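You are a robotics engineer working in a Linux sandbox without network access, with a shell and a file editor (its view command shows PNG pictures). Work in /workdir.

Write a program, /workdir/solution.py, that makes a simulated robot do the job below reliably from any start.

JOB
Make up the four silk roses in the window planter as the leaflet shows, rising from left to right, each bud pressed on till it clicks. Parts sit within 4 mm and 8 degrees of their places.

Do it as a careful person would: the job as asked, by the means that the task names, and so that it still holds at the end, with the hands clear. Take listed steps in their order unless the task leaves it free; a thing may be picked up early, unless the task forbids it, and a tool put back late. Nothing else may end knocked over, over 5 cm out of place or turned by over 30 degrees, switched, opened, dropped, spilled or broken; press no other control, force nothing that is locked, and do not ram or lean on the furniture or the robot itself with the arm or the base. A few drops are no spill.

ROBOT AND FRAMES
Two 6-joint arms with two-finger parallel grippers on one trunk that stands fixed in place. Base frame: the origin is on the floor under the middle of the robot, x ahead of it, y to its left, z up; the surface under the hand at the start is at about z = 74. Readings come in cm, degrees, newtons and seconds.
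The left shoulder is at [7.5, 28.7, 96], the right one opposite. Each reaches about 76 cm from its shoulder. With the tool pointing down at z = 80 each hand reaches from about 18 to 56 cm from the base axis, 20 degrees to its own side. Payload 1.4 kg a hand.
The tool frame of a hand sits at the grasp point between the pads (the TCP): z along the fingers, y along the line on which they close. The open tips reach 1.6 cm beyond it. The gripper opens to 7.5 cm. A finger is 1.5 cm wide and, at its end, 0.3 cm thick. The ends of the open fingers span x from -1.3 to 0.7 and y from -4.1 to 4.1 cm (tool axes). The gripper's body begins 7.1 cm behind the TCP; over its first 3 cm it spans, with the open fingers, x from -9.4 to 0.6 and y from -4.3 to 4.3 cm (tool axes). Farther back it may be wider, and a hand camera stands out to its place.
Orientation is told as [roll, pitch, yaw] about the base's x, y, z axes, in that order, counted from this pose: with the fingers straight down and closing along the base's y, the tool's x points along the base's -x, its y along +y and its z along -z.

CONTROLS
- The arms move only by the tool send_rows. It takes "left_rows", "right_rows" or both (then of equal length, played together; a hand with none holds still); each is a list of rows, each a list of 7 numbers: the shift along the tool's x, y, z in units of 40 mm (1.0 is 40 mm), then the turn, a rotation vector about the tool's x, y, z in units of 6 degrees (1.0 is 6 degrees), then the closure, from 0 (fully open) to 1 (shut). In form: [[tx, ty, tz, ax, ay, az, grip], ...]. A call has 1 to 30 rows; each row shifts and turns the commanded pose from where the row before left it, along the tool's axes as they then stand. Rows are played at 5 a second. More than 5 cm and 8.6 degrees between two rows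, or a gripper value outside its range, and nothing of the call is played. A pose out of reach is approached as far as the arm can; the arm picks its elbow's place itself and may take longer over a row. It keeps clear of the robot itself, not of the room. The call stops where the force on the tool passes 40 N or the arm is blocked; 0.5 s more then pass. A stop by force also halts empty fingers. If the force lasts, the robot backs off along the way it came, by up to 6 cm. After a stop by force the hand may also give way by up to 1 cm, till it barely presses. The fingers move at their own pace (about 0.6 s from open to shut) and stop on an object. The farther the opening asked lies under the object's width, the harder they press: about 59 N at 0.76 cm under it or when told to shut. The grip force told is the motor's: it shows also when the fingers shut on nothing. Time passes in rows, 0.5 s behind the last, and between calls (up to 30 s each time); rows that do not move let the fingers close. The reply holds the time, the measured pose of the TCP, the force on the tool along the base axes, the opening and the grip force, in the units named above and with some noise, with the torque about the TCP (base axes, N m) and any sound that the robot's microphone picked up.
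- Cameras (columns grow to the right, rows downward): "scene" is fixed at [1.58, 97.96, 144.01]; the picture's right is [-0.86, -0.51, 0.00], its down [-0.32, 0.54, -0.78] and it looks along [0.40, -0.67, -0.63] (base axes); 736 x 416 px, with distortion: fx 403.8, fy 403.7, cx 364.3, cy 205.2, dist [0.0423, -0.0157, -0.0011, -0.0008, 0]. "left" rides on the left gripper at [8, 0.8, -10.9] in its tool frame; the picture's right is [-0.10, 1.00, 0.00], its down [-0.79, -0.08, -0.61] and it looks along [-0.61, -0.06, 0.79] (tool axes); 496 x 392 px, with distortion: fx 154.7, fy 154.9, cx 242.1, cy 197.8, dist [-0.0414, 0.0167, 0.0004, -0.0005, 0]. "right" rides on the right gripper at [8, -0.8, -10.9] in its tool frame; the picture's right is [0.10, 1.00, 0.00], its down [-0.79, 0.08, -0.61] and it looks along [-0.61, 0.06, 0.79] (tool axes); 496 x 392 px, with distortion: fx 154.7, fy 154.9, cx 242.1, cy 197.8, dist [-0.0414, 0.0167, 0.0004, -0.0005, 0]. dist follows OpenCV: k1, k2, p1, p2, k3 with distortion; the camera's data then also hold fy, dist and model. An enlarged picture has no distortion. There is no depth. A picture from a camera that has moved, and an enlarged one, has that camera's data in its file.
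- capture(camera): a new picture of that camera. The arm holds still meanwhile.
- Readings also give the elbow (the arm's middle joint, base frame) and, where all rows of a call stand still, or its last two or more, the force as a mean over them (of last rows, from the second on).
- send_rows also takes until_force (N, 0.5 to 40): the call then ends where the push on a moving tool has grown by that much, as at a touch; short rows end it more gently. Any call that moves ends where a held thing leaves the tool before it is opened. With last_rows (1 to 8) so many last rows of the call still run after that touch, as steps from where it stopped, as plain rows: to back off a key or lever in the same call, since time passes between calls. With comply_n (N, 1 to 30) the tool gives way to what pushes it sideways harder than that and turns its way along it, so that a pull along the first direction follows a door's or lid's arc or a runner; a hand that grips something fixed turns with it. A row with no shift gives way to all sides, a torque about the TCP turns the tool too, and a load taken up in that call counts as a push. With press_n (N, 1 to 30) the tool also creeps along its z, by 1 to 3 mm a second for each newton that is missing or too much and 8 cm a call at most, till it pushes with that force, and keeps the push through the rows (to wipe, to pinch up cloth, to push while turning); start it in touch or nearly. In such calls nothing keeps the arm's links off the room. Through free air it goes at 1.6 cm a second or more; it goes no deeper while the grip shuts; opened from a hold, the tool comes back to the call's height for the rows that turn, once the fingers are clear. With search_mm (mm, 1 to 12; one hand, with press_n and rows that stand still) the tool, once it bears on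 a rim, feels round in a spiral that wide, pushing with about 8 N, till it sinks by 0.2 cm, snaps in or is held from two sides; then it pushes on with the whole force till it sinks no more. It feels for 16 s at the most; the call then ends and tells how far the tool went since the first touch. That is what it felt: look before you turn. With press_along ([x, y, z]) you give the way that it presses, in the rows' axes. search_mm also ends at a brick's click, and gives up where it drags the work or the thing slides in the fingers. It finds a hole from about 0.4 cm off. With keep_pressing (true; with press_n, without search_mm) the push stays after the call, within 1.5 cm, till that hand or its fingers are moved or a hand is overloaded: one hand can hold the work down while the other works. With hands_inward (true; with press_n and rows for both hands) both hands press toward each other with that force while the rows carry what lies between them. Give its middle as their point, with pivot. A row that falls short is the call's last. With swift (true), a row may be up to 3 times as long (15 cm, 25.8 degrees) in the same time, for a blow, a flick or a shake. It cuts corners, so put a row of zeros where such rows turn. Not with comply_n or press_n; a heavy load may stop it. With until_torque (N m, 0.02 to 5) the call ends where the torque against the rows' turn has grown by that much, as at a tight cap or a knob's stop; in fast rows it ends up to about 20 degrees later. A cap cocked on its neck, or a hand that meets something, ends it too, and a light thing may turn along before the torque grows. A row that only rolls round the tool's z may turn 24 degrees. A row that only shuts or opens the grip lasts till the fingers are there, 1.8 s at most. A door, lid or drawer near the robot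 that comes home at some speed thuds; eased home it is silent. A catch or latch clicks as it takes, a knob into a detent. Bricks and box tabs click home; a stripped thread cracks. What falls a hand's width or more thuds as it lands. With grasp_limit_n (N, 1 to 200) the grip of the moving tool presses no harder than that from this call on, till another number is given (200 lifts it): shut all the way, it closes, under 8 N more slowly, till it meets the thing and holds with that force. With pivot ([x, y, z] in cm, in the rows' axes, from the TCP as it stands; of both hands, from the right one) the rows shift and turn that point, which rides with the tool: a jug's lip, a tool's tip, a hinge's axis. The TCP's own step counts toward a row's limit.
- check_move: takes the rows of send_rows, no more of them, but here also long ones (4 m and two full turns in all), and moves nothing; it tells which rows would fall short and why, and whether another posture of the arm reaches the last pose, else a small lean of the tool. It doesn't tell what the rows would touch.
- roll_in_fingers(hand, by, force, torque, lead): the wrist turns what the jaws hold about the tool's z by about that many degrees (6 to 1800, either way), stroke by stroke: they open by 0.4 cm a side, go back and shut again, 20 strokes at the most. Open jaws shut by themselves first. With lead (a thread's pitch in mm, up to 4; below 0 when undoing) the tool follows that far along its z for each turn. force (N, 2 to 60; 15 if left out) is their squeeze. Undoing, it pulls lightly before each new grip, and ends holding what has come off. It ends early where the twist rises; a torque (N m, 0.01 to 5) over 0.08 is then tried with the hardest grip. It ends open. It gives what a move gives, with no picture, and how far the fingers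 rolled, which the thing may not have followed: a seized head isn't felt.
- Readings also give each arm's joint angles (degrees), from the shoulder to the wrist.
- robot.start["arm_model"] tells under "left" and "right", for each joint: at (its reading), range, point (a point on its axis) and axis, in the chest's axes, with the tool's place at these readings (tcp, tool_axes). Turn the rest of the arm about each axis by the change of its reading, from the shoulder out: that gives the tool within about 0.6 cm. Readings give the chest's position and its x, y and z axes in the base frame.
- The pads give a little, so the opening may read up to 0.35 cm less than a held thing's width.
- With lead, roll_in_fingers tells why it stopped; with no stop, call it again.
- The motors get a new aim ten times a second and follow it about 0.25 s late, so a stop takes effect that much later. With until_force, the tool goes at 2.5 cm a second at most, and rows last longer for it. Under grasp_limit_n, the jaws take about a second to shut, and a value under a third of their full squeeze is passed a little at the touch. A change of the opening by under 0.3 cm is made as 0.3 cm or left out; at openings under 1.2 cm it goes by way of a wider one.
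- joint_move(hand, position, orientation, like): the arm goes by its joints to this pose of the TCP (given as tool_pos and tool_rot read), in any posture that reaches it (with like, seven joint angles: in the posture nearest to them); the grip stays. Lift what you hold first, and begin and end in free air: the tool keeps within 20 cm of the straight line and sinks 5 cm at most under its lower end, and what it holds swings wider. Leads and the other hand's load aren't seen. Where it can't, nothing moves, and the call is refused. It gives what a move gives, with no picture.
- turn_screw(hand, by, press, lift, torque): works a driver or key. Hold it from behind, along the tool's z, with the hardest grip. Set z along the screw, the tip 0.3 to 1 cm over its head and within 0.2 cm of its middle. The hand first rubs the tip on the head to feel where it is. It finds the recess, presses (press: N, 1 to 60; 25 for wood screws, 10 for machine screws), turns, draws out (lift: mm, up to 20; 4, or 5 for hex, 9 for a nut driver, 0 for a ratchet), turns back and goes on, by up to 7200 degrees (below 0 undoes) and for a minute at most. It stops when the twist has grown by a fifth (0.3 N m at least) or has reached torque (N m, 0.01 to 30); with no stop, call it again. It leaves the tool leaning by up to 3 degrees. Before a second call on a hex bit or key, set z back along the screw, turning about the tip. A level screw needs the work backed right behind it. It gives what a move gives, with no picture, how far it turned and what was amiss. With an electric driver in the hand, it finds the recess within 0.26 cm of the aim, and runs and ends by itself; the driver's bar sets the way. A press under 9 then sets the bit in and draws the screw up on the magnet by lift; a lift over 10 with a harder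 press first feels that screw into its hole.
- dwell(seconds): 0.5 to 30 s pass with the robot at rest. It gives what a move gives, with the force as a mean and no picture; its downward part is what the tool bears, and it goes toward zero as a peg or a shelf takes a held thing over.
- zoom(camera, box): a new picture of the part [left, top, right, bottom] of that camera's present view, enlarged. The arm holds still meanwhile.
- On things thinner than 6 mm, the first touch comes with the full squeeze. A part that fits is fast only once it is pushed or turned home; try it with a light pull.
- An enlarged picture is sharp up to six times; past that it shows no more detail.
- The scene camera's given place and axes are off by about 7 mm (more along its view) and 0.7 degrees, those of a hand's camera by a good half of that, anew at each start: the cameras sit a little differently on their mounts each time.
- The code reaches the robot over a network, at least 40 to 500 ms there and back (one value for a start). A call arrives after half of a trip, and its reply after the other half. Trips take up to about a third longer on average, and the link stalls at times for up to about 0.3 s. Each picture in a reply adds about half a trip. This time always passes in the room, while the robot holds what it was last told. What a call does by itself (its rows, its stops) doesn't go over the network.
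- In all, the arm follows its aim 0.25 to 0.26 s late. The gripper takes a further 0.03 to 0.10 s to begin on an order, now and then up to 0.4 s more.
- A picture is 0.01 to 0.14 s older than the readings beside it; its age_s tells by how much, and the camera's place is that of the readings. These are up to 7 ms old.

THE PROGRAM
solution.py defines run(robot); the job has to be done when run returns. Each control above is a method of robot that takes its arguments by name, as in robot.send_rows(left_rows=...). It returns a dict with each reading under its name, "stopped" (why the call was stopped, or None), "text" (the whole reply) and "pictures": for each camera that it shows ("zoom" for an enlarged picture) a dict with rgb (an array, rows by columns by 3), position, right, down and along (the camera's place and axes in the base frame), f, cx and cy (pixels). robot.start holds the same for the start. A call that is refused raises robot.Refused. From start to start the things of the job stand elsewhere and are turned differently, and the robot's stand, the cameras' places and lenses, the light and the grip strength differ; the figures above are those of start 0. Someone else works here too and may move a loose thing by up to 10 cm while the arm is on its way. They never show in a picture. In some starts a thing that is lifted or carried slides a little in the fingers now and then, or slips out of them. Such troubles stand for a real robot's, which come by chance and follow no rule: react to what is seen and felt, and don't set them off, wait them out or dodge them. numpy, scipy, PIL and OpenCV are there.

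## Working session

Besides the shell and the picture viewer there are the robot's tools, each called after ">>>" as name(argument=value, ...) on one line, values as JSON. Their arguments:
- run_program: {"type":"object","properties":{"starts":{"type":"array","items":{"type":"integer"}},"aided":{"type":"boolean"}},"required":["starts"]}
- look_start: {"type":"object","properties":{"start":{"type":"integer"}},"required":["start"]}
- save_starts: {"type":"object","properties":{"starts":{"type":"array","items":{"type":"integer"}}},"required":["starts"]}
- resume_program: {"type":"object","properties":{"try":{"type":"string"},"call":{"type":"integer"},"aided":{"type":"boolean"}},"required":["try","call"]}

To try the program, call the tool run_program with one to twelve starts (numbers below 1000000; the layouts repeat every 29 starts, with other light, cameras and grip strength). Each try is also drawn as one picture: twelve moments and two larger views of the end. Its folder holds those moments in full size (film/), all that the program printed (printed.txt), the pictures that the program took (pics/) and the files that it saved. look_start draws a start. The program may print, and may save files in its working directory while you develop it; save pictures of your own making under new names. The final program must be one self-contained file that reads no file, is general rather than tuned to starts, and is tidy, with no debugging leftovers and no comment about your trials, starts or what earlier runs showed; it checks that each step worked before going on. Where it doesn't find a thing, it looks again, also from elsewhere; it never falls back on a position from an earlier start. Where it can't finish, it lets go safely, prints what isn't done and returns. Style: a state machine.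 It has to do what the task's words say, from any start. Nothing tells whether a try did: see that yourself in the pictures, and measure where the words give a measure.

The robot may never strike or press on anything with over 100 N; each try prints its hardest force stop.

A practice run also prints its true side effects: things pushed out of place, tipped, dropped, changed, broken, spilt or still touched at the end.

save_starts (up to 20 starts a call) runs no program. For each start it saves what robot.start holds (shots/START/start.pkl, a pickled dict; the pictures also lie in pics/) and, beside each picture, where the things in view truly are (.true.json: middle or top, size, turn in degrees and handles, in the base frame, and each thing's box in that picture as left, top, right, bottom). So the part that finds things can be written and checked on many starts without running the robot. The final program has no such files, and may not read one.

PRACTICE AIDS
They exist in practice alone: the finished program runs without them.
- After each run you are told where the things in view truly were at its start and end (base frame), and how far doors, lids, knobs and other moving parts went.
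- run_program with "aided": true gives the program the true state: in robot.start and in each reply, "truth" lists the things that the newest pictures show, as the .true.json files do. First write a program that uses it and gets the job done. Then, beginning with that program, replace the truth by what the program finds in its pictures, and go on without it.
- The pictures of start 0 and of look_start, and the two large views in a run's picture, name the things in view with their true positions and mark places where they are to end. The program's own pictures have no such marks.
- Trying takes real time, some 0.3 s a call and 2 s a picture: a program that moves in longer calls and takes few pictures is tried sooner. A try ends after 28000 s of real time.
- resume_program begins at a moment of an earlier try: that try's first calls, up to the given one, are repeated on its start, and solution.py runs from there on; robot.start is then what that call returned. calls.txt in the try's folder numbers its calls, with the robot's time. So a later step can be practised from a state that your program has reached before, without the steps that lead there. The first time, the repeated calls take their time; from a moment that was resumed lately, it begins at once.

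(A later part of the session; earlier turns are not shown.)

```bash
cd /workdir; sed -n 135,447p src/50_world.py
```

```text
class World:
    """Where things are."""

    def __init__(self):
        self.parts = [Part(shape, GREEN) for shape in STEMS + [SPRIG] * 4 + [CALYX] * 4]
        self.parts += [Part(shape, colour) for shape in (RING, BUD) for colour in ROSE_COLOURS]
        self.planter = self.rack = self.leaflet = self.table = None
        self.planter_sure, self.trays = False, []

    @property
    def mapped(self):
        return bool(self.planter and self.rack and self.leaflet)

    def placed(self, but=()):
        return [part for part in self.parts if part.T is not None and part not in but]

    def rose(self, index):
        """The parts that sit on this rose, from the stem up."""
        return [part for part in self.parts if part.rose == index]

    def mouth(self, index, shape):
        """Where such a part goes in or on the rose: the rim of its socket, or the tip of its stem."""
        height = 0 if shape in STEMS else STEMS[index].height - STEMS[index].depth
        return self.planter.T @ pose(np.eye(3), SOCKETS[index] + height * Z)

    def perch(self, part):
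        """The rose on which a loose part hangs, if any."""
        return next((index for index in range(4) if norm((part.T - self.mouth(index, part.shape))[:2, 3]) < 1
                     and part.T[2, 2] > 0.9), None)

    def loose_like(self, pattern, index):
        """The loose parts of the pattern's kind that this rose may get: one that hangs on it, else those on no rose."""
        parts = [part for part in self.placed() if part.like(pattern) and part.rose is None]
        return ([part for part in parts if self.perch(part) == index]
                or [part for part in parts if self.perch(part) is None])

    def set_planter(self, T):
        for part in self.placed():
            if part.rose is not None:
                part.T = T @ inverse(self.planter.T) @ part.T
        self.planter = Block(T, [*-PLANTER_HALF, 0], [*PLANTER_HALF, PLANTER_HEIGHT])
        self.planter_sure = True

    def ground(self, points):
        """The height of the planter, the rack or else the table under the points."""
        feet = points * [1, 1, 0] + (TABLE_Z + 1) * Z
        return TABLE_Z + sum((block.distance(feet) < 0) * block.high[2] for block in (self.planter, self.rack))

    def clearance(self, points, but=(), lift=0.0, far=8.0, table=True):
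        """How far the points stay from the table and all that is on it, up to far, as they come down by lift."""
        flat = points.reshape(-1, 3)
        gaps = np.minimum(flat[:, 2] - TABLE_Z * table, far)
        for block in (self.planter, self.rack, self.leaflet, *self.trays, *ROBOT_BLOCKS):
            near = ((flat > block.corners.min(0) - far) & (flat < block.corners.max(0) + far)).all(1)
            gaps[near] = np.minimum(gaps[near], block.distance(flat[near]))
        if skins := [transform(part.T, part.shape.skin) for part in self.placed(but)]:
            swept = np.concatenate(skins) - np.arange(0, lift + 0.1, 0.6)[:, None, None] * Z
            tree = cKDTree(swept.reshape(-1, 3), balanced_tree=False)
            gaps = np.minimum(gaps, tree.query(flat, eps=0.03, distance_upper_bound=far)[0])
        return gaps.reshape(points.shape[:-1])

    def clean(self, view, points, colours, but=(), around=1.0):
        """The view without what hides the points, or has one of the colours and lies behind them."""
        middle = points.mean(0)
        sight, size = middle - view.eye, norm(points - middle).max()
        ends = points + 0.5 * unit(view.eye - points)
        ends[:, 2] = np.maximum(ends[:, 2], self.ground(middle)) + 0.3
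        cover = [block.corners for block in (self.planter, self.rack, *self.trays)
                 if block.crossed(view.eye, ends).any()]
        cover += [DECK_SHADE.corners] if DECK_SHADE.crossed(view.eye, points).any() else []
        behind = [(YELLOW, transform(self.planter.T, rim.points)) for rim in SOCKET_RIMS]
        for part in self.placed(but):
            line = part.middle - view.eye
            if angle_between(line, sight) < part.shape.extent / norm(line) + (size + around) / norm(sight):
                pieces = [transform(part.T, piece.points) for piece in part.pieces()]
                cover += pieces if norm(line) < norm(sight) else []
                behind += [(part.colour, piece) for piece in pieces]
        view = view.without_moss(transform(self.planter.T, MOSS)).without(cover)
        for colour in set(colours):
            view.hide([piece for own, piece in behind if own == colour], spare=list(set(colours) - {colour}))
        return view

    def find_room(self):
        """The table surely reaches over all that lies between the things on it."""
        feet = [block.corners[::2] for block in (self.planter, self.rack, *self.trays)]
        hull = cv2.convexHull(np.vstack(feet + [part.middle for part in self.placed()])[:, :2].astype(np.float32))
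        spots = lattice([*WORK_LOW, TABLE_Z], [*WORK_HIGH, TABLE_Z], 1.5)
        self.table = spots[[cv2.pointPolygonTest(hull, spot[:2], True) > 1.5 for spot in spots]]

    def free_spots(self, part, count):
        """Bare places on the table, first those that both arms reach well."""
        room = self.clearance(self.table + Z, [part], far=9.0, table=False)
        reach = np.max([norm((self.table - shoulder)[:, :2]) for shoulder in SHOULDER.values()], 0)
        merit, spots = room - 0.25 * np.maximum(reach - 46, 0), []
        for _ in range(count):
            spots.append(self.table[merit.argmax()])
            merit = merit - np.maximum(9 - norm(self.table - spots[-1]), 0)
        return spots

    def find_leaflet(self, spots):
        """The leaflet leans back by 30 degrees; most spots that the pictures share lie on its print."""
        spots = spots[(spots[:, 2] > TABLE_Z + 2) & (spots[:, 0] > 45)] - TABLE_Z * Z
        best = 0
        for R in about(2, np.arange(-45, 45, 0.5) * DEG) @ about(1, 30 * DEG):
            local = spots @ R
            depth = np.median(local[:, 0])
            flat = abs(local[:, 0] - depth) < 0.5
            if flat.sum() > max(best, 40):
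                best, across = flat.sum(), local[flat, 1]
                across = max((across[abs(across - y) < 21] for y in np.median(across) + np.arange(-15, 16)), key=len)
                right, left = np.percentile(across, [0.5, 99.5])
                half = max(left - right, 82 - (left - right)) / 2
                foot = R @ [depth, (left + right) / 2, depth * np.tan(30 * DEG)] + TABLE_Z * Z
                self.leaflet = Block(pose(R, foot), [-0.2, -half, -1], [8, half, 35])

    def find_rack(self, views):
        """Finds the rack by the row of stems in it."""
        layers = [plan_view(views, TABLE_Z + z, 0.25) for z in (4.5, 5.5, 6.5, 8, 10)]
        share = np.mean([colour_share(labels, GREEN) for _, labels in layers], 0)
        score, T = match_figure(share, layers[0][0], RACK_HOLES[:, :2], 0.3)
        if score > 0.08:
            self.rack = Block(T, [*-RACK_HALF, 0], [*RACK_HALF, RACK_HEIGHT])

    def find_trays(self, views):
        grid, labels = plan_view(views, TABLE_Z + TRAY_HEIGHT, 0.3)
        share, self.trays = colour_share(labels, WOOD), []
        for half in TRAY_HALVES:
            for block in (self.rack, *self.trays):
                share[block.distance(grid) < 0.4] = 0
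            score, T = match_figure(share, grid, [0], half)
            if score > 0.3:
                near = views_of(views, transform(T, [-9 * X, 9 * X]))
                boxes = [([*-size, 0], [*size, TRAY_HEIGHT]) for size in TRAY_HALVES]
                fit, box = max(((fit_outline([Piece(corners(*box), WOOD, 0.06)], T, near, ON_TABLE, slack=1.0), box)
                                for box in boxes), key=lambda pair: pair[0].merit)
                self.trays.append(Block(fit.T, *box))

    def find_planter(self, views):
        """Finds the planter by its four brass sockets."""
        grid, labels = plan_view(views, TABLE_Z + PLANTER_HEIGHT, 0.3)
        brass = colour_share(np.where(labels == GREEN, PLAIN, labels), YELLOW)
        _, T = match_figure(brass, grid, SOCKETS[:, :2], 0.85)
        near = [view.with_brass() for view in views_of(views, transform(T, SOCKETS[::3]))]
        fit = fit_outline(SOCKET_RIMS, T, near, STANDING, slack=0.8)
        note('planter', fit, fit.T[:3, 3])  #DEV
        if fit.agreement > 0.45:
            self.set_planter(fit.T)

    def confirm_planter(self, view):
        """Puts the planter's place in doubt if the view shows that its sockets aren't there."""
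        view = self.clean(view, transform(self.planter.T, SOCKETS), []).with_brass()
        fit = locate(SOCKET_RIMS, self.planter.T, view, reach=0.8)
        note('planter there', fit)  #DEV
        if fit.sought[0] > 6 and fit.agreement < 0.2 and view.f > 7 * norm(self.planter.T[:3, 3] - view.eye):
            self.planter_sure = False
        return self.planter_sure

    def find_stems(self, views, lost):
        """Finds which of the lost stems stands in which hole of the rack."""
        fits = []
        holes = transform(self.rack.T, RACK_HOLES)
        for k, hole in enumerate(holes):
            if all(norm(part.T[:3, 3] - hole) > 1.5 for part in self.placed()):
                line = hole + np.outer([4, 12, 19], Z)
                others = [lathe([(0.6, 0), (0.7, STEMS[-1].height)]) + other for other in np.delete(holes, k, 0)]
                near = [self.clean(view, line, [GREEN]).without(others) for view in best_views(views, line[1], 6)]
                fits.append([fit_outline(above(stem.pieces(), RACK_HEIGHT), pose(np.eye(3), hole), near, LEANING)
                             for stem in lost])
        order = max(itertools.permutations(fits, len(lost)), default=[],
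                    key=lambda rows: sum(row[k].merit for k, row in enumerate(rows)))
        for k, row in enumerate(order):
            if row[k].agreement > 0.35:
                lost[k].T = row[k].T

    def find_parts(self, views, parts, least=0.6):
        """Looks in the views for these lost parts, of whose outline at least this share has to show."""
        if stems := [part for part in parts if part.shape in STEMS]:
            self.find_stems(views, stems)
        for colour in (GREEN, *ROSE_COLOURS):
            lost = [part for part in parts if part.T is None and part.colour == colour]
            for spot in self.unexplained(views, colour) if lost else ():
                while lost and self.recognise(views, spot, lost, least):
                    lost = [part for part in lost if part.T is None]

    def unexplained(self, views, colour):
        """Places where the views agree on the colour, though nothing known lies there."""
        known = [transform(part.T, piece.points) for part in self.placed() for piece in part.pieces()]
        known += [DECK_SHADE.corners, *(transform(self.planter.T, rim.points) for rim in SOCKET_RIMS)]
        high = [view.without_moss(transform(self.planter.T, MOSS)).without(known) for view in views]
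        low = [view.without([self.planter.corners, self.rack.corners]) for view in high]
        share = 0
        for height in (0.5, 1.1, 2.0, 3.0, 4.2, 5.7, 7.0):
            grid, labels = plan_view(high if height > RACK_HEIGHT else low, TABLE_Z + height, 0.35)
            borne = (self.leaflet.distance(grid) > 0.8) & (abs(TABLE_Z + height - 1.7 - self.ground(grid)) < 1.5)
            share = np.maximum(share, colour_share(labels, colour) * borne)
        share = ndimage.gaussian_filter(share, 0.7)
        peaks = (share > 0.42) & (share == ndimage.maximum_filter(share, 13))
        spots = []
        for spot in grid[peaks][np.argsort(-share[peaks])]:
            if all(norm(spot - other) > 2.5 for other in spots):
                spots.append(spot)
        return spots[:24]

    def recognise(self, views, spot, lost, least):
        """Tries the lost parts (all of one colour) in every attitude near the spot, and places the best."""
        colour, cell = lost[0].colour, 0.3
        shapes = list(dict.fromkeys(part.shape for part in lost))
        foot = np.r_[spot[:2], self.ground(spot) + 0.6]
        views = [view for view in views
                 if not any(block.crossed(view.eye, foot) for block in (self.planter, DECK_SHADE))]
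        views = [self.clean(view, np.array([foot + 3 * Z, foot + 8 * Z]), [colour], around=4)
                 for view in best_views(views, foot + 2 * Z, 9)]
        extent = max(shape.extent for shape in shapes)
        low, high = spot[:2] - 1.5 * extent - 2.5, spot[:2] + 1.5 * extent + 2.5
        bold = [view.thickened(colour, 0.18 * view.f / view.depth(foot)) for view in views]
        layers = [plan_view(bold, TABLE_Z + z, cell, low, high) for z in np.arange(-0.6, 2 * extent + 6, cell)]
        grid = np.stack([places for places, _ in layers], 2)
        share = ndimage.gaussian_filter(np.stack([colour_share(labels, colour) for _, labels in layers], 2), 0.5)
        near = share * (norm(grid[..., :2] - spot[:2]) < 2.5)
        solid = grid[near > max(0.4, 0.8 * near.max())]
        if len(solid) < 3:
            return False
        guesses = [guess for shape in shapes for guess in guess_poses(shape, thinned(solid, 90), share, grid)]
        enough = max(0.25, 0.8 * max(score for score, _, _ in guesses))
        fits = [(self.fit_loose(shape, colour, T, views[:5]), shape) for score, shape, T in guesses if score > enough]
        for count, turn in enumerate(RESTARTS if fits else ()):
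            fit, shape = max(fits, key=lambda pair: pair[0].merit)
            fits.append((self.fit_loose(shape, colour, fit.T @ turned(turn, shape.middle), views[:5]), shape))
            if fit.agreement > 0.8 and count >= (8 if shape is BUD else 1):
                break
        fits and note('best', *[(s.name, f, transform(f.T, s.middle), self.clearance(transform(f.T, s.skin)).min()) for f, s in [max(fits, key=lambda pair: pair[0].merit)]][0])  #DEV
        fits = [(fit, shape) for fit, shape in fits if fit.agreement > least and fit.doubt < 0.15
                and (fit.found > 0.6 * fit.sought).sum() > 1
                and abs(self.clearance(transform(fit.T, shape.skin)).min()) < 0.7]
        if fits:
            fit, shape = max(fits, key=lambda pair: pair[0].merit)
            part = next(part for part in lost if part.shape is shape)
            part.T = fit.T
            note('found', part, part.middle, angle_between(part.T[:3, 2], Z) / DEG, fit)  #DEV
        return bool(fits)

    def fit_loose(self, shape, colour, T, views, but=()):
        """Fits a part that lies about; one that is nearly on end is taken to stand if it fits as well so."""
        views = [self.clean(view, transform(T, shape.marrow), [colour], but) for view in views]
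        fit = fit_outline(shape.pieces(colour), T, views, ANYHOW, slack=min(0.2 * shape.extent, 0.8), steps=9)
        if shape not in STEMS and (fit.T[2, 2] > 0.97 if shape.leaves else abs(fit.T[2, 2]) > 0.7):
            R = swing(fit.T[:3, 2], np.sign(fit.T[2, 2]) * Z) @ fit.T[:3, :3]
            upright = pose(R, transform(fit.T, shape.middle) - R @ shape.middle)
            standing = fit_outline(shape.pieces(colour), upright, views, STANDING, slack=0.35, steps=5)
            if standing.agreement > fit.agreement - (0.06 if shape.leaves else 0.2):
                return standing
        return fit

    def confirm(self, part, view):
        """Measures a loose part's pose anew, or forgets it if the view shows that the part isn't there."""
        view = self.clean(view, transform(part.T, part.shape.marrow), [part.colour], [part])
        tilt = 0.12 if abs(part.T[2, 2]) < 0.99 else 1.5 * DEG
        fit = fit_outline(part.pieces(), part.T, [view], [tilt, tilt, 0.2, 0.3, 0.3, 0.17], slack=0.7)
        note('confirm', fit, transform(fit.T, part.shape.middle) - part.middle)  #DEV
        shown = fit.found[0] > (0.5 if part.shape in STEMS else 0.68) * fit.sought[0] - 1
        part.T = fit.T if shown and norm(transform(fit.T - part.T, part.shape.middle)) < 0.7 else None
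        return part.T is not None

    def socket_in(self, views, index, but):
        """The rim of this rose's socket, and the views made ready for finding it."""
        rim = replace(SOCKET_RIMS[index], points=transform(self.planter.T, SOCKET_RIMS[index].points))
        centre = transform(self.planter.T, SOCKETS[[index]])
        return [rim], [self.clean(view, centre, [], but).with_brass() for view in views]

    def head_in(self, views, index, but):
        """The pieces of this rose from its collar up, and the views made ready for finding them."""
        rose, spike = self.rose(index), self.mouth(index, BUD)[:3, 3] - np.outer([0, SPIKE], Z)
        head = above([piece for own in rose for piece in own.shape.pieces(own.colour, own.T)], spike[1, 2] - 0.7)
        return head, [self.clean(view, spike, [own.colour for own in rose], [*but, *rose]) for view in views]

    def rose_offset(self, index, part, T, views):
        """How far the rose is from its place on the map, if the part is at T; None if the views don't tell."""
        pieces = above(part.shape.pieces(part.colour, T), TABLE_Z + PLANTER_HEIGHT)
        part_views = [self.clean(view, transform(T, part.shape.marrow), [part.colour], [part]) for view in views]
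        base, views = (self.socket_in if part.shape in STEMS else self.head_in)(views, index, [part])
        views = [view.without([piece.points for piece in pieces]) for view in views]
        return offset_between(pieces, part_views, base, views)

    def overhang(self, index, view):
        """How far this rose's head stands beside its socket, across the line of sight; None if that can't be seen."""
        sights = self.socket_in([view], index, self.rose(index)[:2]), self.head_in([view], index, [])
        rim, head = (locate(pieces, np.eye(4), views[0]) for pieces, views in sights)
        across = unit(np.cross(transform(self.planter.T, SOCKETS[index]) - view.eye, Z))
        note(' plumb', index, rim, head, across @ (head.T - rim.T)[:3, 3], across)  #DEV
        return across @ (head.T - rim.T)[:3, 3] if min(rim.agreement, head.agreement) > 0.5 else None

    def lean(self, index, fellows, views):
        """How far this rose's head is out of plumb, as far as the views tell. Its fellows show a camera's own tilt."""
        directions, offsets = [*0.25 * np.eye(3)], [0, 0, 0]
        for view in views:
            own, *others = (self.overhang(rose, view) for rose in (index, *fellows))
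            if own is not None:
                directions.append(unit(np.cross(transform(self.planter.T, SOCKETS[index]) - view.eye, Z)))
                offsets.append(own - np.median([0, *(other for other in others if other is not None)]))
        note('lean', index, np.linalg.lstsq(directions, offsets, rcond=None)[0], np.array(offsets[3:]))  #DEV
        return np.linalg.lstsq(directions, offsets, rcond=None)[0]

    def twist(self, index, part, views):
        """How far a leafy part on this rose is turned from its place on the map; zero if the views don't tell."""
        skin, half = transform(part.T, part.shape.skin), np.pi / part.shape.leaves
        views = [self.clean(view, skin, [GREEN], [part, self.rose(index)[0]]) for view in views]
        by_spin = [[locate(part.pieces(), T, view, (0.01, 0.01, 0.15), reach=0.8) for view in views]
                   for T in part.T @ spun(np.arange(-half, half, 10 * DEG))]
        fit = max(max(by_spin, key=lambda fits: sum(fit.merit for fit in fits)), key=lambda fit: fit.merit)
        note('twist', fit, rotvec(fit.T[:3, :3] @ part.T[:3, :3].T)[2] / DEG, np.array([sum(f.merit for f in fits) for fits in by_spin]).round())  #DEV
        return rotvec(fit.T[:3, :3] @ part.T[:3, :3].T)[2] if fit.merit > 5 else 0.0
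```

```bash
cd /workdir; cat src/70_plan.py; cat src/60_arm.py
```

```text
# ---------------------------------------------------------------------------------------------
# Planning: free ways, viewpoints and grasps
# ---------------------------------------------------------------------------------------------

SPINS = spun(np.arange(30) * 12 * DEG)
GRIP_POINTS = {(-0.25, 0, 0.8): 0.0, (-0.05, 0, 1.25): 3.0}           # in the tool frame, each with its cost
TUCKED = np.array([-20, 110, 60, 0, 0]) * DEG
HOVER = 6.0                              # how high a hand waits over a grasp
REGRASP_COST = 4.0
FINGER_BEADS = 44                        # the first so many of the hand's balls are its fingers'


def hand_beads(opening):
    """Balls (centre in the tool frame, radius) that fill the fingers, the gripper and the camera."""
    heights, back, front, _ = np.array(FINGER_SECTIONS[::-1]).T
    beads = []
    for z, count in ((1.45, 3), (0.9, 3), (0.2, 3), (-0.7, 3), (-1.8, 3), (-3.2, 3), (-5.2, 4)):
        r = 0.15 + 0.15 * (1.45 - z)
        across = np.linspace(np.interp(z, heights, back) + r, np.interp(z, heights, front) - r, count)
        beads += [(x, side * (opening / 2 + r), z, r) for x in across for side in (-1, 1)]
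    beads += [(x, y, -8.3, 2.2) for x in (-7.8, -4.4, -1.0) for y in (-2.8, 0, 2.8)]
    beads += [(-4.4, 0, z, 3.6) for z in (-12, -16.5)] + [(x, 0, -12, 1.0) for x in (0.3, 1.8, 3.3, 4.8, 6.3)]
    return np.array(beads + [(8.65, 0, -11.9, 1.9)])


def body_beads(model, tools, opening):
    """Centres and radii of balls that fill the whole arm, for each pose of its hand."""
    shoulder, elbow, pitch, _, _ = link_frames(model.side, model.posture(tools), model.flaws)
    hand = hand_beads(opening)
    links = [transform(shoulder, np.outer([15, 20.5, 26], Z)), transform(elbow, np.outer([7, 13, 19, 25], Z)),
             transform(pitch, [(0, 0, 4), (-4, 0, WRIST_LINK), (-7.5, 0, WRIST_LINK)])]
    return np.concatenate([transform(tools, hand[:, :3]), *links], -2), np.r_[hand[:, 3], np.full(10, 4.2)]


def own_gaps(model, tools):
    """The room between the hand and the robot's body, both truly and as the robot reckons it from its readings."""
    shoulder, *_, read = link_frames(model.side, model.posture(tools) - model.errors[:6])
    beads, upper_arm = hand_beads(FULL_OPEN), Block(np.eye(4), [-4.7, -4.7, 0], [4.7, 4.7, UPPER_ARM], 4.7)
    distances = [block.distance(transform(hand, beads[:, :3])) for block in ROBOT_BLOCKS for hand in (read, tools)]
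    distances.append(upper_arm.distance(transform(inverse(shoulder) @ read, beads[:, :3])))
    return (np.min(distances, 0) - beads[:, 3]).min(-1, keepdims=True) - 1.0


def seat_spins(shape):
    """The turns, against the planter, with which a part may sit on its rose."""
    return SPINS[::15] @ spun(LEAF_HEADING) if shape is SPRIG else SPINS


@functools.cache
def grasps_of(shape):
    """Poses of the hand in the part's frame, by spin and by kind, and what each costs (infinite: it won't do)."""
    kinds = [(pose(R, height * Z - R @ point), cost + extra) for height, extra in shape.grip_heights.items()
             for point, cost in GRIP_POINTS.items() for R in about(1, np.arange(-180, 180, 9) * DEG) @ TOOL_DOWN]
    spins, costs = SPINS, np.tile([cost for _, cost in kinds], (len(SPINS), 1))
    if shape is CALYX:                   # the pads take it by its sepals' tips, most surely by three
        tips = 1.8 * about(2, np.arange(5) * 72 * DEG)[:, :, 1] @ SPINS[:, :3, :3]
        x, y = tips[..., 0], tips[..., 1]
        touched = (y > y.max(1, keepdims=True) - 0.05) | (y < y.min(1, keepdims=True) + 0.05)
        spins = SPINS @ pose(np.eye(3), np.outer(np.mean(x, 1, where=touched), X))
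        costs[touched.sum(1) < 3] += 3.5
    grasps = spins[:, None] @ np.array([grasp for grasp, _ in kinds])
    jutting = shape.skin[norm(shape.skin[:, :2]) > shape.grip_width / 2 + 0.17]
    if len(jutting):
        beads = hand_beads(shape.grip_width)
        gaps = cKDTree(jutting).query(transform(grasps, beads[:, :3]), distance_upper_bound=4)[0] - beads[:, 3]
        costs += np.where(gaps.min(-1) > 0.1, 30 * np.maximum(0.45 - gaps.min(-1), 0), np.inf)
    return grasps, costs


class Planner:
    def __init__(self, world, arms):
        self.world, self.arms, self.random = world, arms, np.random.default_rng(0)

    def clearance(self, arm, points, other_tool=None, **options):
        """How far the points are from all things and, given the pose of its hand, from the other arm."""
        gaps = self.world.clearance(points, **options)
        if other_tool is not None:
            centres, radii = body_beads(arm.other.model, other_tool, arm.other.opening)
            for group in (radii < 3, radii > 3):
                balls = cKDTree(centres[..., group, :].reshape(-1, 3))
                distances, nearest = balls.query(points, distance_upper_bound=14)
                gaps = np.minimum(gaps, distances - 1.7 * radii[group][nearest % group.sum()])
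        return gaps

    def gaps(self, arm, tools, opening, **options):
        """The room around each ball of the arm, for each pose of its hand."""
        centres, radii = body_beads(arm.model, tools, opening)
        return np.concatenate([self.clearance(arm, centres, **options) - radii, own_gaps(arm.model, tools)], -1)

    def in_the_way(self, arm, tool):
        """Whether the other arm stands near the direct way to this pose of the hand."""
        way = arm.model.tool(np.linspace(arm.q, arm.model.joints(tool), 9)[2:])
        centres, radii = body_beads(arm.model, way, FULL_OPEN)
        others, _ = body_beads(arm.other.model, arm.other.tool, FULL_OPEN)
        return (cKDTree(others).query(centres)[0] - radii).min() < 11

    def route(self, arm, goal):
        """Joint readings along a free way to the goal, over raised postures where need be; None if there is none."""
        def detours(q):
            tucked = np.r_[q[0], TUCKED]
            higher = shifted(arm.model.tool(q), np.outer([4, 9, 16], Z))
            return [q, *arm.model.joints(higher)[arm.model.slack(higher) > DEG], (q + tucked) / 2, tucked,
                    *(q - np.outer([10, 22, 35], np.eye(6)[1]) * DEG)]

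        def steps(a, b):
            return np.linspace(a, b, int(abs(a - b).max() / (2 * DEG)) + 2)[1:]

        def room(path):
            tools = arm.model.tool(path)
            gaps = self.gaps(arm, tools, arm.opening, other_tool=arm.other.tool).min(1)
            if arm.part:
                load = transform(tools @ arm.hold, arm.part.shape.marrow)
                gaps = np.minimum(gaps, self.clearance(arm, load, other_tool=arm.other.tool).min(1))
            return gaps

        def cost(a, b):
            gaps = room(steps(a, b))
            return len(gaps) + 2 * (np.maximum(3.5 - gaps, 0) ** 2).sum() + 500 * np.maximum(0.6 - gaps, 0).sum()

        starts, ends = ([(cost(q, via), via) for via in detours(q)] for q in (arm.q, goal))
        pairs = [(out + back, a, b) for out, a in starts for back, b in ends]
        least, path = np.inf, None
        for known, a, b in sorted(pairs, key=lambda pair: pair[0]):
            if known + len(steps(a, b)) < least and (total := known + cost(a, b)) < least:
                least, path = total, np.concatenate([steps(arm.q, a), steps(a, b), steps(b, goal)])
        gaps = room(path)
        return path if gaps.min() > min(gaps[0], gaps[-1], 0) - 0.3 else None

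    def viewpoint(self, arm, point, distance, slope, tried, drawback=None, but=(), other_tool=None):
        """Cost and pose of the hand for a clear look down at the point, at about this distance and slope.

        The look is to differ from those from the places tried; drawback tells what else each place costs.
        """
        low, high = [-np.pi, slope - 15 * DEG, 1, -50 * DEG, 0], [np.pi, slope + 20 * DEG, 2.6, 50 * DEG, 80 * DEG]
        bearing, dip, stretch, turn, pitch = self.random.uniform(low, high, (16000, 5)).T
        eyes = point - (distance * stretch)[:, None] * (about(2, bearing) @ about(1, dip) @ X)
        R, camera = about(2, bearing + turn) @ about(1, -pitch) @ TOOL_DOWN, arm.model.camera_in_tool()
        tools = pose(R, eyes - R @ camera[:3, 3])
        local = transform(inverse(tools @ camera), point)
        column, row = local[:, :2].T / np.maximum(local[:, 2], 1e-3)
        usable = (abs(column) < 0.8) & (row > -0.85) & (row < -0.4) & (arm.model.slack(tools) > 5 * DEG)
        tools, eyes, costs = tools[usable], eyes[usable], (1.5 * stretch + ((dip - slope) / (25 * DEG)) ** 2)[usable]
        for eye in tried:
            costs += 2.5 * np.exp(-(angle_between(eyes - point, eye - point) / (25 * DEG)) ** 2)
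        other_tool = arm.other.tool if other_tool is None else other_tool
        lines = point + unit(eyes - point)[:, None] * np.r_[-12:0:3, 3:distance:1.5][:, None]
        costs += 0.6 * np.clip(2.5 - self.clearance(arm, lines, other_tool, but=but), 0, 2.5).sum(1)
        costs += drawback(eyes) if drawback else 0
        costs[self.gaps(arm, tools, FULL_OPEN, other_tool=other_tool).min(1) < 2.5] = np.inf
        return (costs.min(), tools[costs.argmin()]) if usable.any() else (np.inf, None)

    def hand_costs(self, arm, tools, opening, lift, but=()):
        """What it costs to come down from so high to each pose of the hand; infinite where it can't be done."""
        costs = np.full(tools.shape[:-2], np.inf)
        slack = np.minimum(arm.model.slack(tools), arm.model.slack(raised(tools, lift)))
        usable = (slack > 1.5 * DEG) & (tools[..., 2, 2] < 0.1)
        tools = tools[usable]
        eyes = transform(tools, arm.model.camera_in_tool()[:3, 3]) + Z
        unseen = sum(block.crossed(eyes, transform(tools, Z))
                     for block in (self.world.planter, self.world.rack, DECK_SHADE))
        gaps = self.gaps(arm, tools, opening, but=but, lift=lift, far=6.0)
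        for height in np.linspace(0, lift, 5)[1:]:
            close = gaps[:, -1] < 6
            gaps[close, -1:] = np.minimum(gaps[close, -1:], own_gaps(arm.model, raised(tools[close], height)))
        gaps[:, FINGER_BEADS:] -= 0.3
        tight = np.where(gaps.min(1) > -0.2, 10 * (np.maximum(0.7 - gaps, 0) ** 3).sum(1), np.inf)
        strained = 8 * DEG / slack[usable] + (4 * DEG / slack[usable]) ** 2
        costs[usable] = strained + (tools[:, 2, 1] / 0.35) ** 2 + 2 * unseen + tight
        return costs

    def fitting_costs(self, arm, part, rose, tools):
        """The same at the part's seat. A hand that leans outward sees best, but its soft wrist can't press far out."""
        costs = self.hand_costs(arm, tools, part.shape.open_width, part.shape.hover, [part, *self.world.rose(rose)[:1]])
        lean = np.arctan2(-tools[..., 2, 0], -tools[..., 2, 2]) / DEG
        costs += np.where(lean > -12, ((lean - 32) / 20) ** 2 + (np.minimum(lean, 0) / 7) ** 2, np.inf)
        if part.shape is BUD:
            lever = norm(tools[..., :2, :3] @ (WRIST_TO_TCP + (WRIST_LINK + 0.8) * Z))
            costs += 0.6 * np.maximum(lever - 11, 0) ** 2
        return costs

    def seats(self, part, rose):
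        return self.world.mouth(rose, part.shape) @ shifted(seat_spins(part.shape), -part.shape.depth * Z)

    def grasp_costs(self, part, T, but=()):
        """By arm, spin and kind, the cost of each grasp of the part at T."""
        grasps, own = grasps_of(part.shape)
        costs = np.array([own, own])
        for arm, cost in zip(self.arms, costs):
            cost[own < np.inf] += self.hand_costs(arm, T @ grasps[own < np.inf], part.shape.open_width, HOVER, but)
        return costs

    def direct_costs(self, part, rose):
        """By arm, spin and kind of grasp, the cost of fitting the part to the rose."""
        tools = self.seats(part, rose)[0] @ grasps_of(part.shape)[0]
        costs = np.array([self.fitting_costs(arm, part, rose, tools) for arm in self.arms])
        return best_of_alike(costs, len(seat_spins(part.shape)))

    def rests(self, part, direct, lying):
        """Poses in which the part may be set down, the cost from each on, and that of each grasp by way of them."""
        shape, poses, costs = part.shape, [], []
        own, count = np.nan_to_num(grasps_of(shape)[1], posinf=1e3), len(seat_spins(shape))
        for spot in self.world.free_spots(part, 6) if shape not in STEMS else ():
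            for tilt in (0, np.pi)[:1 + lying]:
                T = shifted(turned(about(0, tilt), shape.middle), spot)
                first = self.grasp_costs(part, T, [part])
                poses += list(T @ SPINS)
                costs += [np.roll(first - own, -k, 1) + own for k in range(len(SPINS))]
        for spot in self.world.free_spots(part, 4) if lying or shape in STEMS else ():
            for R in SPINS[::3, :3, :3] @ shape.lying:
                T = pose(R, spot - R @ shape.middle * [1, 1, 0] - (shape.skin @ R[2]).min() * Z)
                poses += list(T @ SPINS[::len(SPINS) // count])
                costs += [self.grasp_costs(part, T, [part])] * count
        poses, costs = np.array(poses), best_of_alike(np.array(costs), count)
        costs[self.world.clearance(transform(poses, shape.marrow), [part], table=False).min(1) < 1.2] = np.inf
        by_rest = np.inf
        for _ in range(3):
            onward = (costs + np.minimum(direct, by_rest)).min((1, 2, 3)) + REGRASP_COST
            by_rest = (costs + onward[:, None, None, None]).min(0)
        return poses, onward, by_rest

    def shut_in(self):
        """Each loose part that will be far harder to reach once the roses stand, with the rose that it may go on."""
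        later = Planner(copy.copy(self.world), self.arms)
        later.world.parts = []
        for index, part in enumerate(self.world.parts):
            if part.T is not None and part.shape not in STEMS:
                later.world.parts.append(part)
                if (cost := later.grasp_costs(part, part.T).min() - 5) > 0:
                    if cost > self.grasp_costs(part, part.T).min():
                        yield index % 4, part
                later.world.parts.pop()
            later.world.parts.append(replace(part, T=later.seats(part, index % 4)[0], rose=index % 4))

    def best_grasp(self, parts, rose, tried, aside):
        """Cost, part, arm and grasp for bringing one of these like parts to the rose, with aside by way of the table.

        The hand's pose is to differ from those tried.
        """
        direct, plans = self.direct_costs(parts[0], rose), []
        here = {part: self.grasp_costs(part, part.T) for part in parts}
        for part, tool in itertools.product(parts, tried):
            change = inverse(tool) @ part.T @ grasps_of(part.shape)[0] - np.eye(4)
            here[part] += 4 * np.exp(-((change / [0.5, 0.5, 0.5, 3]) ** 2).sum((-1, -2)))
        for regrasp, lying in ((False, False), (True, False), (True, True))[aside:]:
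            for part in parts:
                costs = here[part] + (self.rests(part, direct, lying)[2] if regrasp else direct)
                side, spin, kind = np.unravel_index(costs.argmin(), costs.shape)
                plans.append((costs.min(), part, self.arms[side], grasps_of(part.shape)[0][spin, kind]))
            best = min(plans, key=lambda plan: plan[0])
            if best[0] < here[best[1]].min() + direct.min() + REGRASP_COST * (1 + 2 * regrasp):
                break
        return best

    def best_place(self, arm, rose, aside):
        """The pose to which the held part goes next, and whether that is its seat on the rose (never with aside)."""
        part, grasp = arm.part, inverse(arm.hold)
        seats, direct = self.seats(part, rose), self.direct_costs(part, rose)
        costs = self.fitting_costs(arm, part, rose, seats @ grasp)
        best = np.inf if aside else costs.min() - 1, seats[costs.argmin()], True
        for lying in (False, True):
            if best[0] < direct.min() + REGRASP_COST * (1 + 2 * lying):
                break
            poses, onward, _ = self.rests(part, direct, lying)
            beads = hand_beads(part.shape.open_width)
            drops = np.maximum(TABLE_Z + 0.2 - (transform(poses @ grasp, beads[:, :3])[..., 2] - beads[:, 3]).min(1), 0)
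            poses = shifted(poses, np.outer(drops, Z))
            costs = np.minimum(onward, 1e3) + 30 * drops
            costs += self.hand_costs(arm, poses @ grasp, part.shape.open_width, HOVER)
            best = min(best, (costs.min(), poses[costs.argmin()], False), key=lambda place: place[0])
        if best[0] == np.inf:
            raise Trouble(f"there is no place for the {part}")
        return best[1:]


def best_of_alike(costs, count):
    """For costs by spin and kind, the least among the count spins that come to the same."""
    folded = costs.reshape(*costs.shape[:-2], count, -1, costs.shape[-1])
    return np.broadcast_to(folded.min(-3, keepdims=True), folded.shape).reshape(costs.shape).copy()


# ---------------------------------------------------------------------------------------------
# Moving an arm
# ---------------------------------------------------------------------------------------------

class Trouble(Exception):
    """A step has not worked."""


TREMBLE = np.outer([0, 2.2, -2.0, 1.8, -1.6, 1.45, -1.3, 1.15, -1.0, 0.8, -0.6, 0], [1, 1, -1, 1, 1, 1])
STIFFNESS = np.array([80.0, 80.0, 80.0, 10.0, 10.0, 10.0])            # N m per radian
MOST_GIVE = 22 * DEG                     # how far a joint's aim may lead it in a push
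STROKE = np.r_[np.linspace(0.1, 1, 10), 1, 1, np.linspace(1, 0, 10)]
PICTURE, PICTURE_CENTRE, FOCAL_LENGTH = np.array([496, 392]), np.array([245, 197]), 153.0
WIDE_BOXES = ([0, 10, 248, 206], [248, 10, 496, 206])


def dead_band(side, q):
    """How far friction holds each joint back; it grows with the joint's load."""
    load = abs(gravity_torques(side, q))
    return np.minimum([0.2, 0.07, 0.05, 0.2, 0.3, 0.32] + load * [0, 0.076, 0.068, 0.3, 0.3, 0], 1.05) * DEG


def raised(tools, height):
    """The hand so far above these poses; close to the robot it also backs away from the deck."""
    away = np.clip(DECK.high[0] + 6.5 - tools[..., 0, 3:], 0, np.maximum(0.8 * (height - 1.2), 0))
    return shifted(tools, height * Z + away * X)


class Arm:
    """One arm, moved by the true poses of its hand. It leads its aim by what friction holds back."""

    def __init__(self, robot, side):
        self.robot, self.side, self.model = robot, side, ArmModel(side)
        self.other = None
        self.read(robot.start)
        self.goal = self.aim = self.q    # the joint readings that are wanted, and those that are commanded
        self.closure = 1 - self.opening / FULL_OPEN
        self.part = self.hold = None     # what the hand holds, and its pose in the tool frame
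        self.clicked = False
        self.crowded = False             # whether its last move was cut short by the other arm

    def read(self, reply):
        R = Rotation.from_euler("xyz", reply[f"{self.side}_tool_rot"], degrees=True).as_matrix() @ TOOL_DOWN
        self.q = joints_for(self.side, pose(R, reply[f"{self.side}_tool_pos"]))
        self.force = np.array(reply.get(f"{self.side}_mean force", reply[f"{self.side}_ft_force"]))  #DEV
        self.opening = reply[f"{self.side}_gripper_width"]

    @property
    def tool(self):
        return self.model.tool(self.q)

    @property
    def held(self):
        return self.tool @ self.hold

    def play(self, aims, **options):
        path = np.array([self.aim, *aims])
        steps = inverse(forward(self.side, path[:-1])) @ forward(self.side, path[1:])
        long = np.flatnonzero((norm(steps[:, :3, 3]) > 4.9) | (norm(rotvec(steps[:, :3, :3])) > 8.4 * DEG))
        aims = np.insert(path[1:], long, (path[long] + path[long + 1]) / 2, axis=0)
        for first in range(0, len(aims), 30):
            poses = forward(self.side, np.array([self.aim, *aims[first:first + 30]]))
            steps = inverse(poses[:-1]) @ poses[1:]
            rows = np.c_[steps[:, :3, 3] / 4, rotvec(steps[:, :3, :3]) / (6 * DEG),
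                         np.full(len(steps), np.clip(self.closure, 0, 1))]
            reply = self.robot.send_rows(**{f"{self.side}_rows": rows.tolist()}, **options)
            self.aim = aims[first + len(rows) - 1]
            self.read(reply)
            self.other.read(reply)
            self.clicked |= any(sound in str(reply.get("heard")) for sound in ("click", "snap"))
            self.crowded = "meet the other arm" in reply["text"]
            if reply["stopped"] or "out of reach" in reply["text"]:
                self.goal = self.aim = self.q
                raise Trouble(f"the {self.side} arm was stopped: {reply['stopped'] or 'out of reach'}")

    def follow(self, path, pace, settle=False):
        """Goes through joint readings at about pace (cm a row); with settle it ends in a fading tremble."""
        path = np.array([self.goal, *path])
        poses = forward(self.side, path)
        steps = inverse(poses[:-1]) @ poses[1:]
        turns = np.maximum(norm(rotvec(steps[:, :3, :3])), abs(np.diff(path, axis=0)).max(1))
        way = np.r_[0, np.cumsum(np.maximum(norm(steps[:, :3, 3]), turns / (1.8 * DEG)) + 1e-9)]
        s = np.linspace(0, 1, int(way[-1] / pace) + 2)
        s = s - 0.3 * np.sin(2 * np.pi * s) / (2 * np.pi)
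        rows = np.array([np.interp(s * way[-1], way, joint) for joint in path.T]).T
        leads = np.clip(np.diff(rows, axis=0) / (0.06 * DEG), -1, 1)
        bands, self.goal = dead_band(self.side, rows[1:]), path[-1]
        self.play([*rows[1:] + leads * bands, *(self.goal + TREMBLE * bands[-1] if settle else ())])

    def line(self, T, pace=1.0, settle=False):
        self.follow(self.model.joints(straight(self.model.tool(self.goal), T)), pace, settle)

    def poise(self, T, tolerance):
        """Brings the hand to T through free air. Trembling frees the joints, and so shows where the aim truly is."""
        for _ in range(3):
            self.line(T, settle=True)
            tip = self.hold[:3, 3] if self.part else np.zeros(3)
            note('poise', transform(self.tool - T, tip))  #DEV
            if norm(transform(self.tool - T, tip)) < tolerance:
                break
            self.goal = self.aim = self.aim + np.clip(0.7 * (self.q - self.aim), -3 * DEG, 3 * DEG)

    def rise(self, start, height):
        """Goes up from the pose start by so much, or as far as it reaches."""
        tools = raised(start, np.arange(0.4, height + 0.4, 0.4)[:, None])
        if len(tools) and (reached := self.model.slack(tools) > DEG).any():
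            self.follow(self.model.joints(tools[reached]), 1.0)

    def lower(self, T, settle=False):
        """Brings the held part gently toward T and returns how far above it the part stays."""
        self.line(T @ inverse(self.hold), 0.3, settle)
        return (self.held - T)[2, 3]

    def push(self, force):
        """Leads the aim beyond the goal and back, so far that the hand, held up there, pushes with this force (N)."""
        tips = transform(self.model.tool(self.goal + np.r_[np.zeros((1, 6)), 1e-4 * np.eye(6)]), self.hold[:3, 3])
        torques = (tips[1:] - tips[0]) / 1e-4 @ force / 100
        give = torques * (1 / STIFFNESS + self.model.errors[6:12])
        give *= MOST_GIVE / max(abs(give).max(), MOST_GIVE)
        give += np.tanh(torques / 0.2) * dead_band(self.side, self.goal) / 2
        self.play(self.goal + np.outer(STROKE, give))

    def relax(self):
        """Takes the aim back to where the hand is, so that it pushes on nothing."""
        self.goal = self.q
        self.play(np.linspace(self.aim, self.goal, int(abs(self.goal - self.aim).max() / DEG) + 2)[1:])

    def grip(self, force):
        self.closure = 1.0
        self.play([self.aim] * 2, grasp_limit_n=force)

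    def spans(self, part):
        """Whether the opening fits the part; a fallen one may be held where it is slimmer."""
        shape = part.shape
        least = shape.grip_width if part.T[2, 2] > 0.7 else 2 * shape.radius_at(min(shape.grip_heights))
        return max(least - 0.7, 0.15) < self.opening < shape.grip_width + 0.45

    def open(self, width):
        self.closure = 1 - width / FULL_OPEN
        self.play([self.aim] * 2)

    def loosen(self, width):
        """Opens from a hold. Fingers that spread against something would lift it, and so come back halfway."""
        held = self.opening
        self.open(width)
        if held + 0.3 < self.opening < width - 0.2:
            self.open((held + self.opening) / 2)

    def zoom(self, box):
        picture = self.robot.zoom(camera=self.side, box=[int(round(b)) for b in box])["pictures"]["zoom"]
        return View(self.model, picture, self.opening, (self.other.model, self.other.q, self.other.opening))

    def look(self, points, margin):
        """An enlarged picture of the points and of so much around them."""
        local = transform(inverse(self.model.camera(self.q)), points)
        pixels = local[:, :2] / np.maximum(local[:, 2:], 1) * FOCAL_LENGTH + PICTURE_CENTRE
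        needed = np.ptp(pixels, axis=0) + 2 * margin * FOCAL_LENGTH / max(local[:, 2].mean(), 1)
        size = PICTURE * np.clip((needed / PICTURE).max(), 1 / 6, 0.7)
        corner = np.clip((pixels.min(0) + pixels.max(0) - size) / 2, 0, PICTURE - size)
        return self.zoom([*corner, *corner + size])
```

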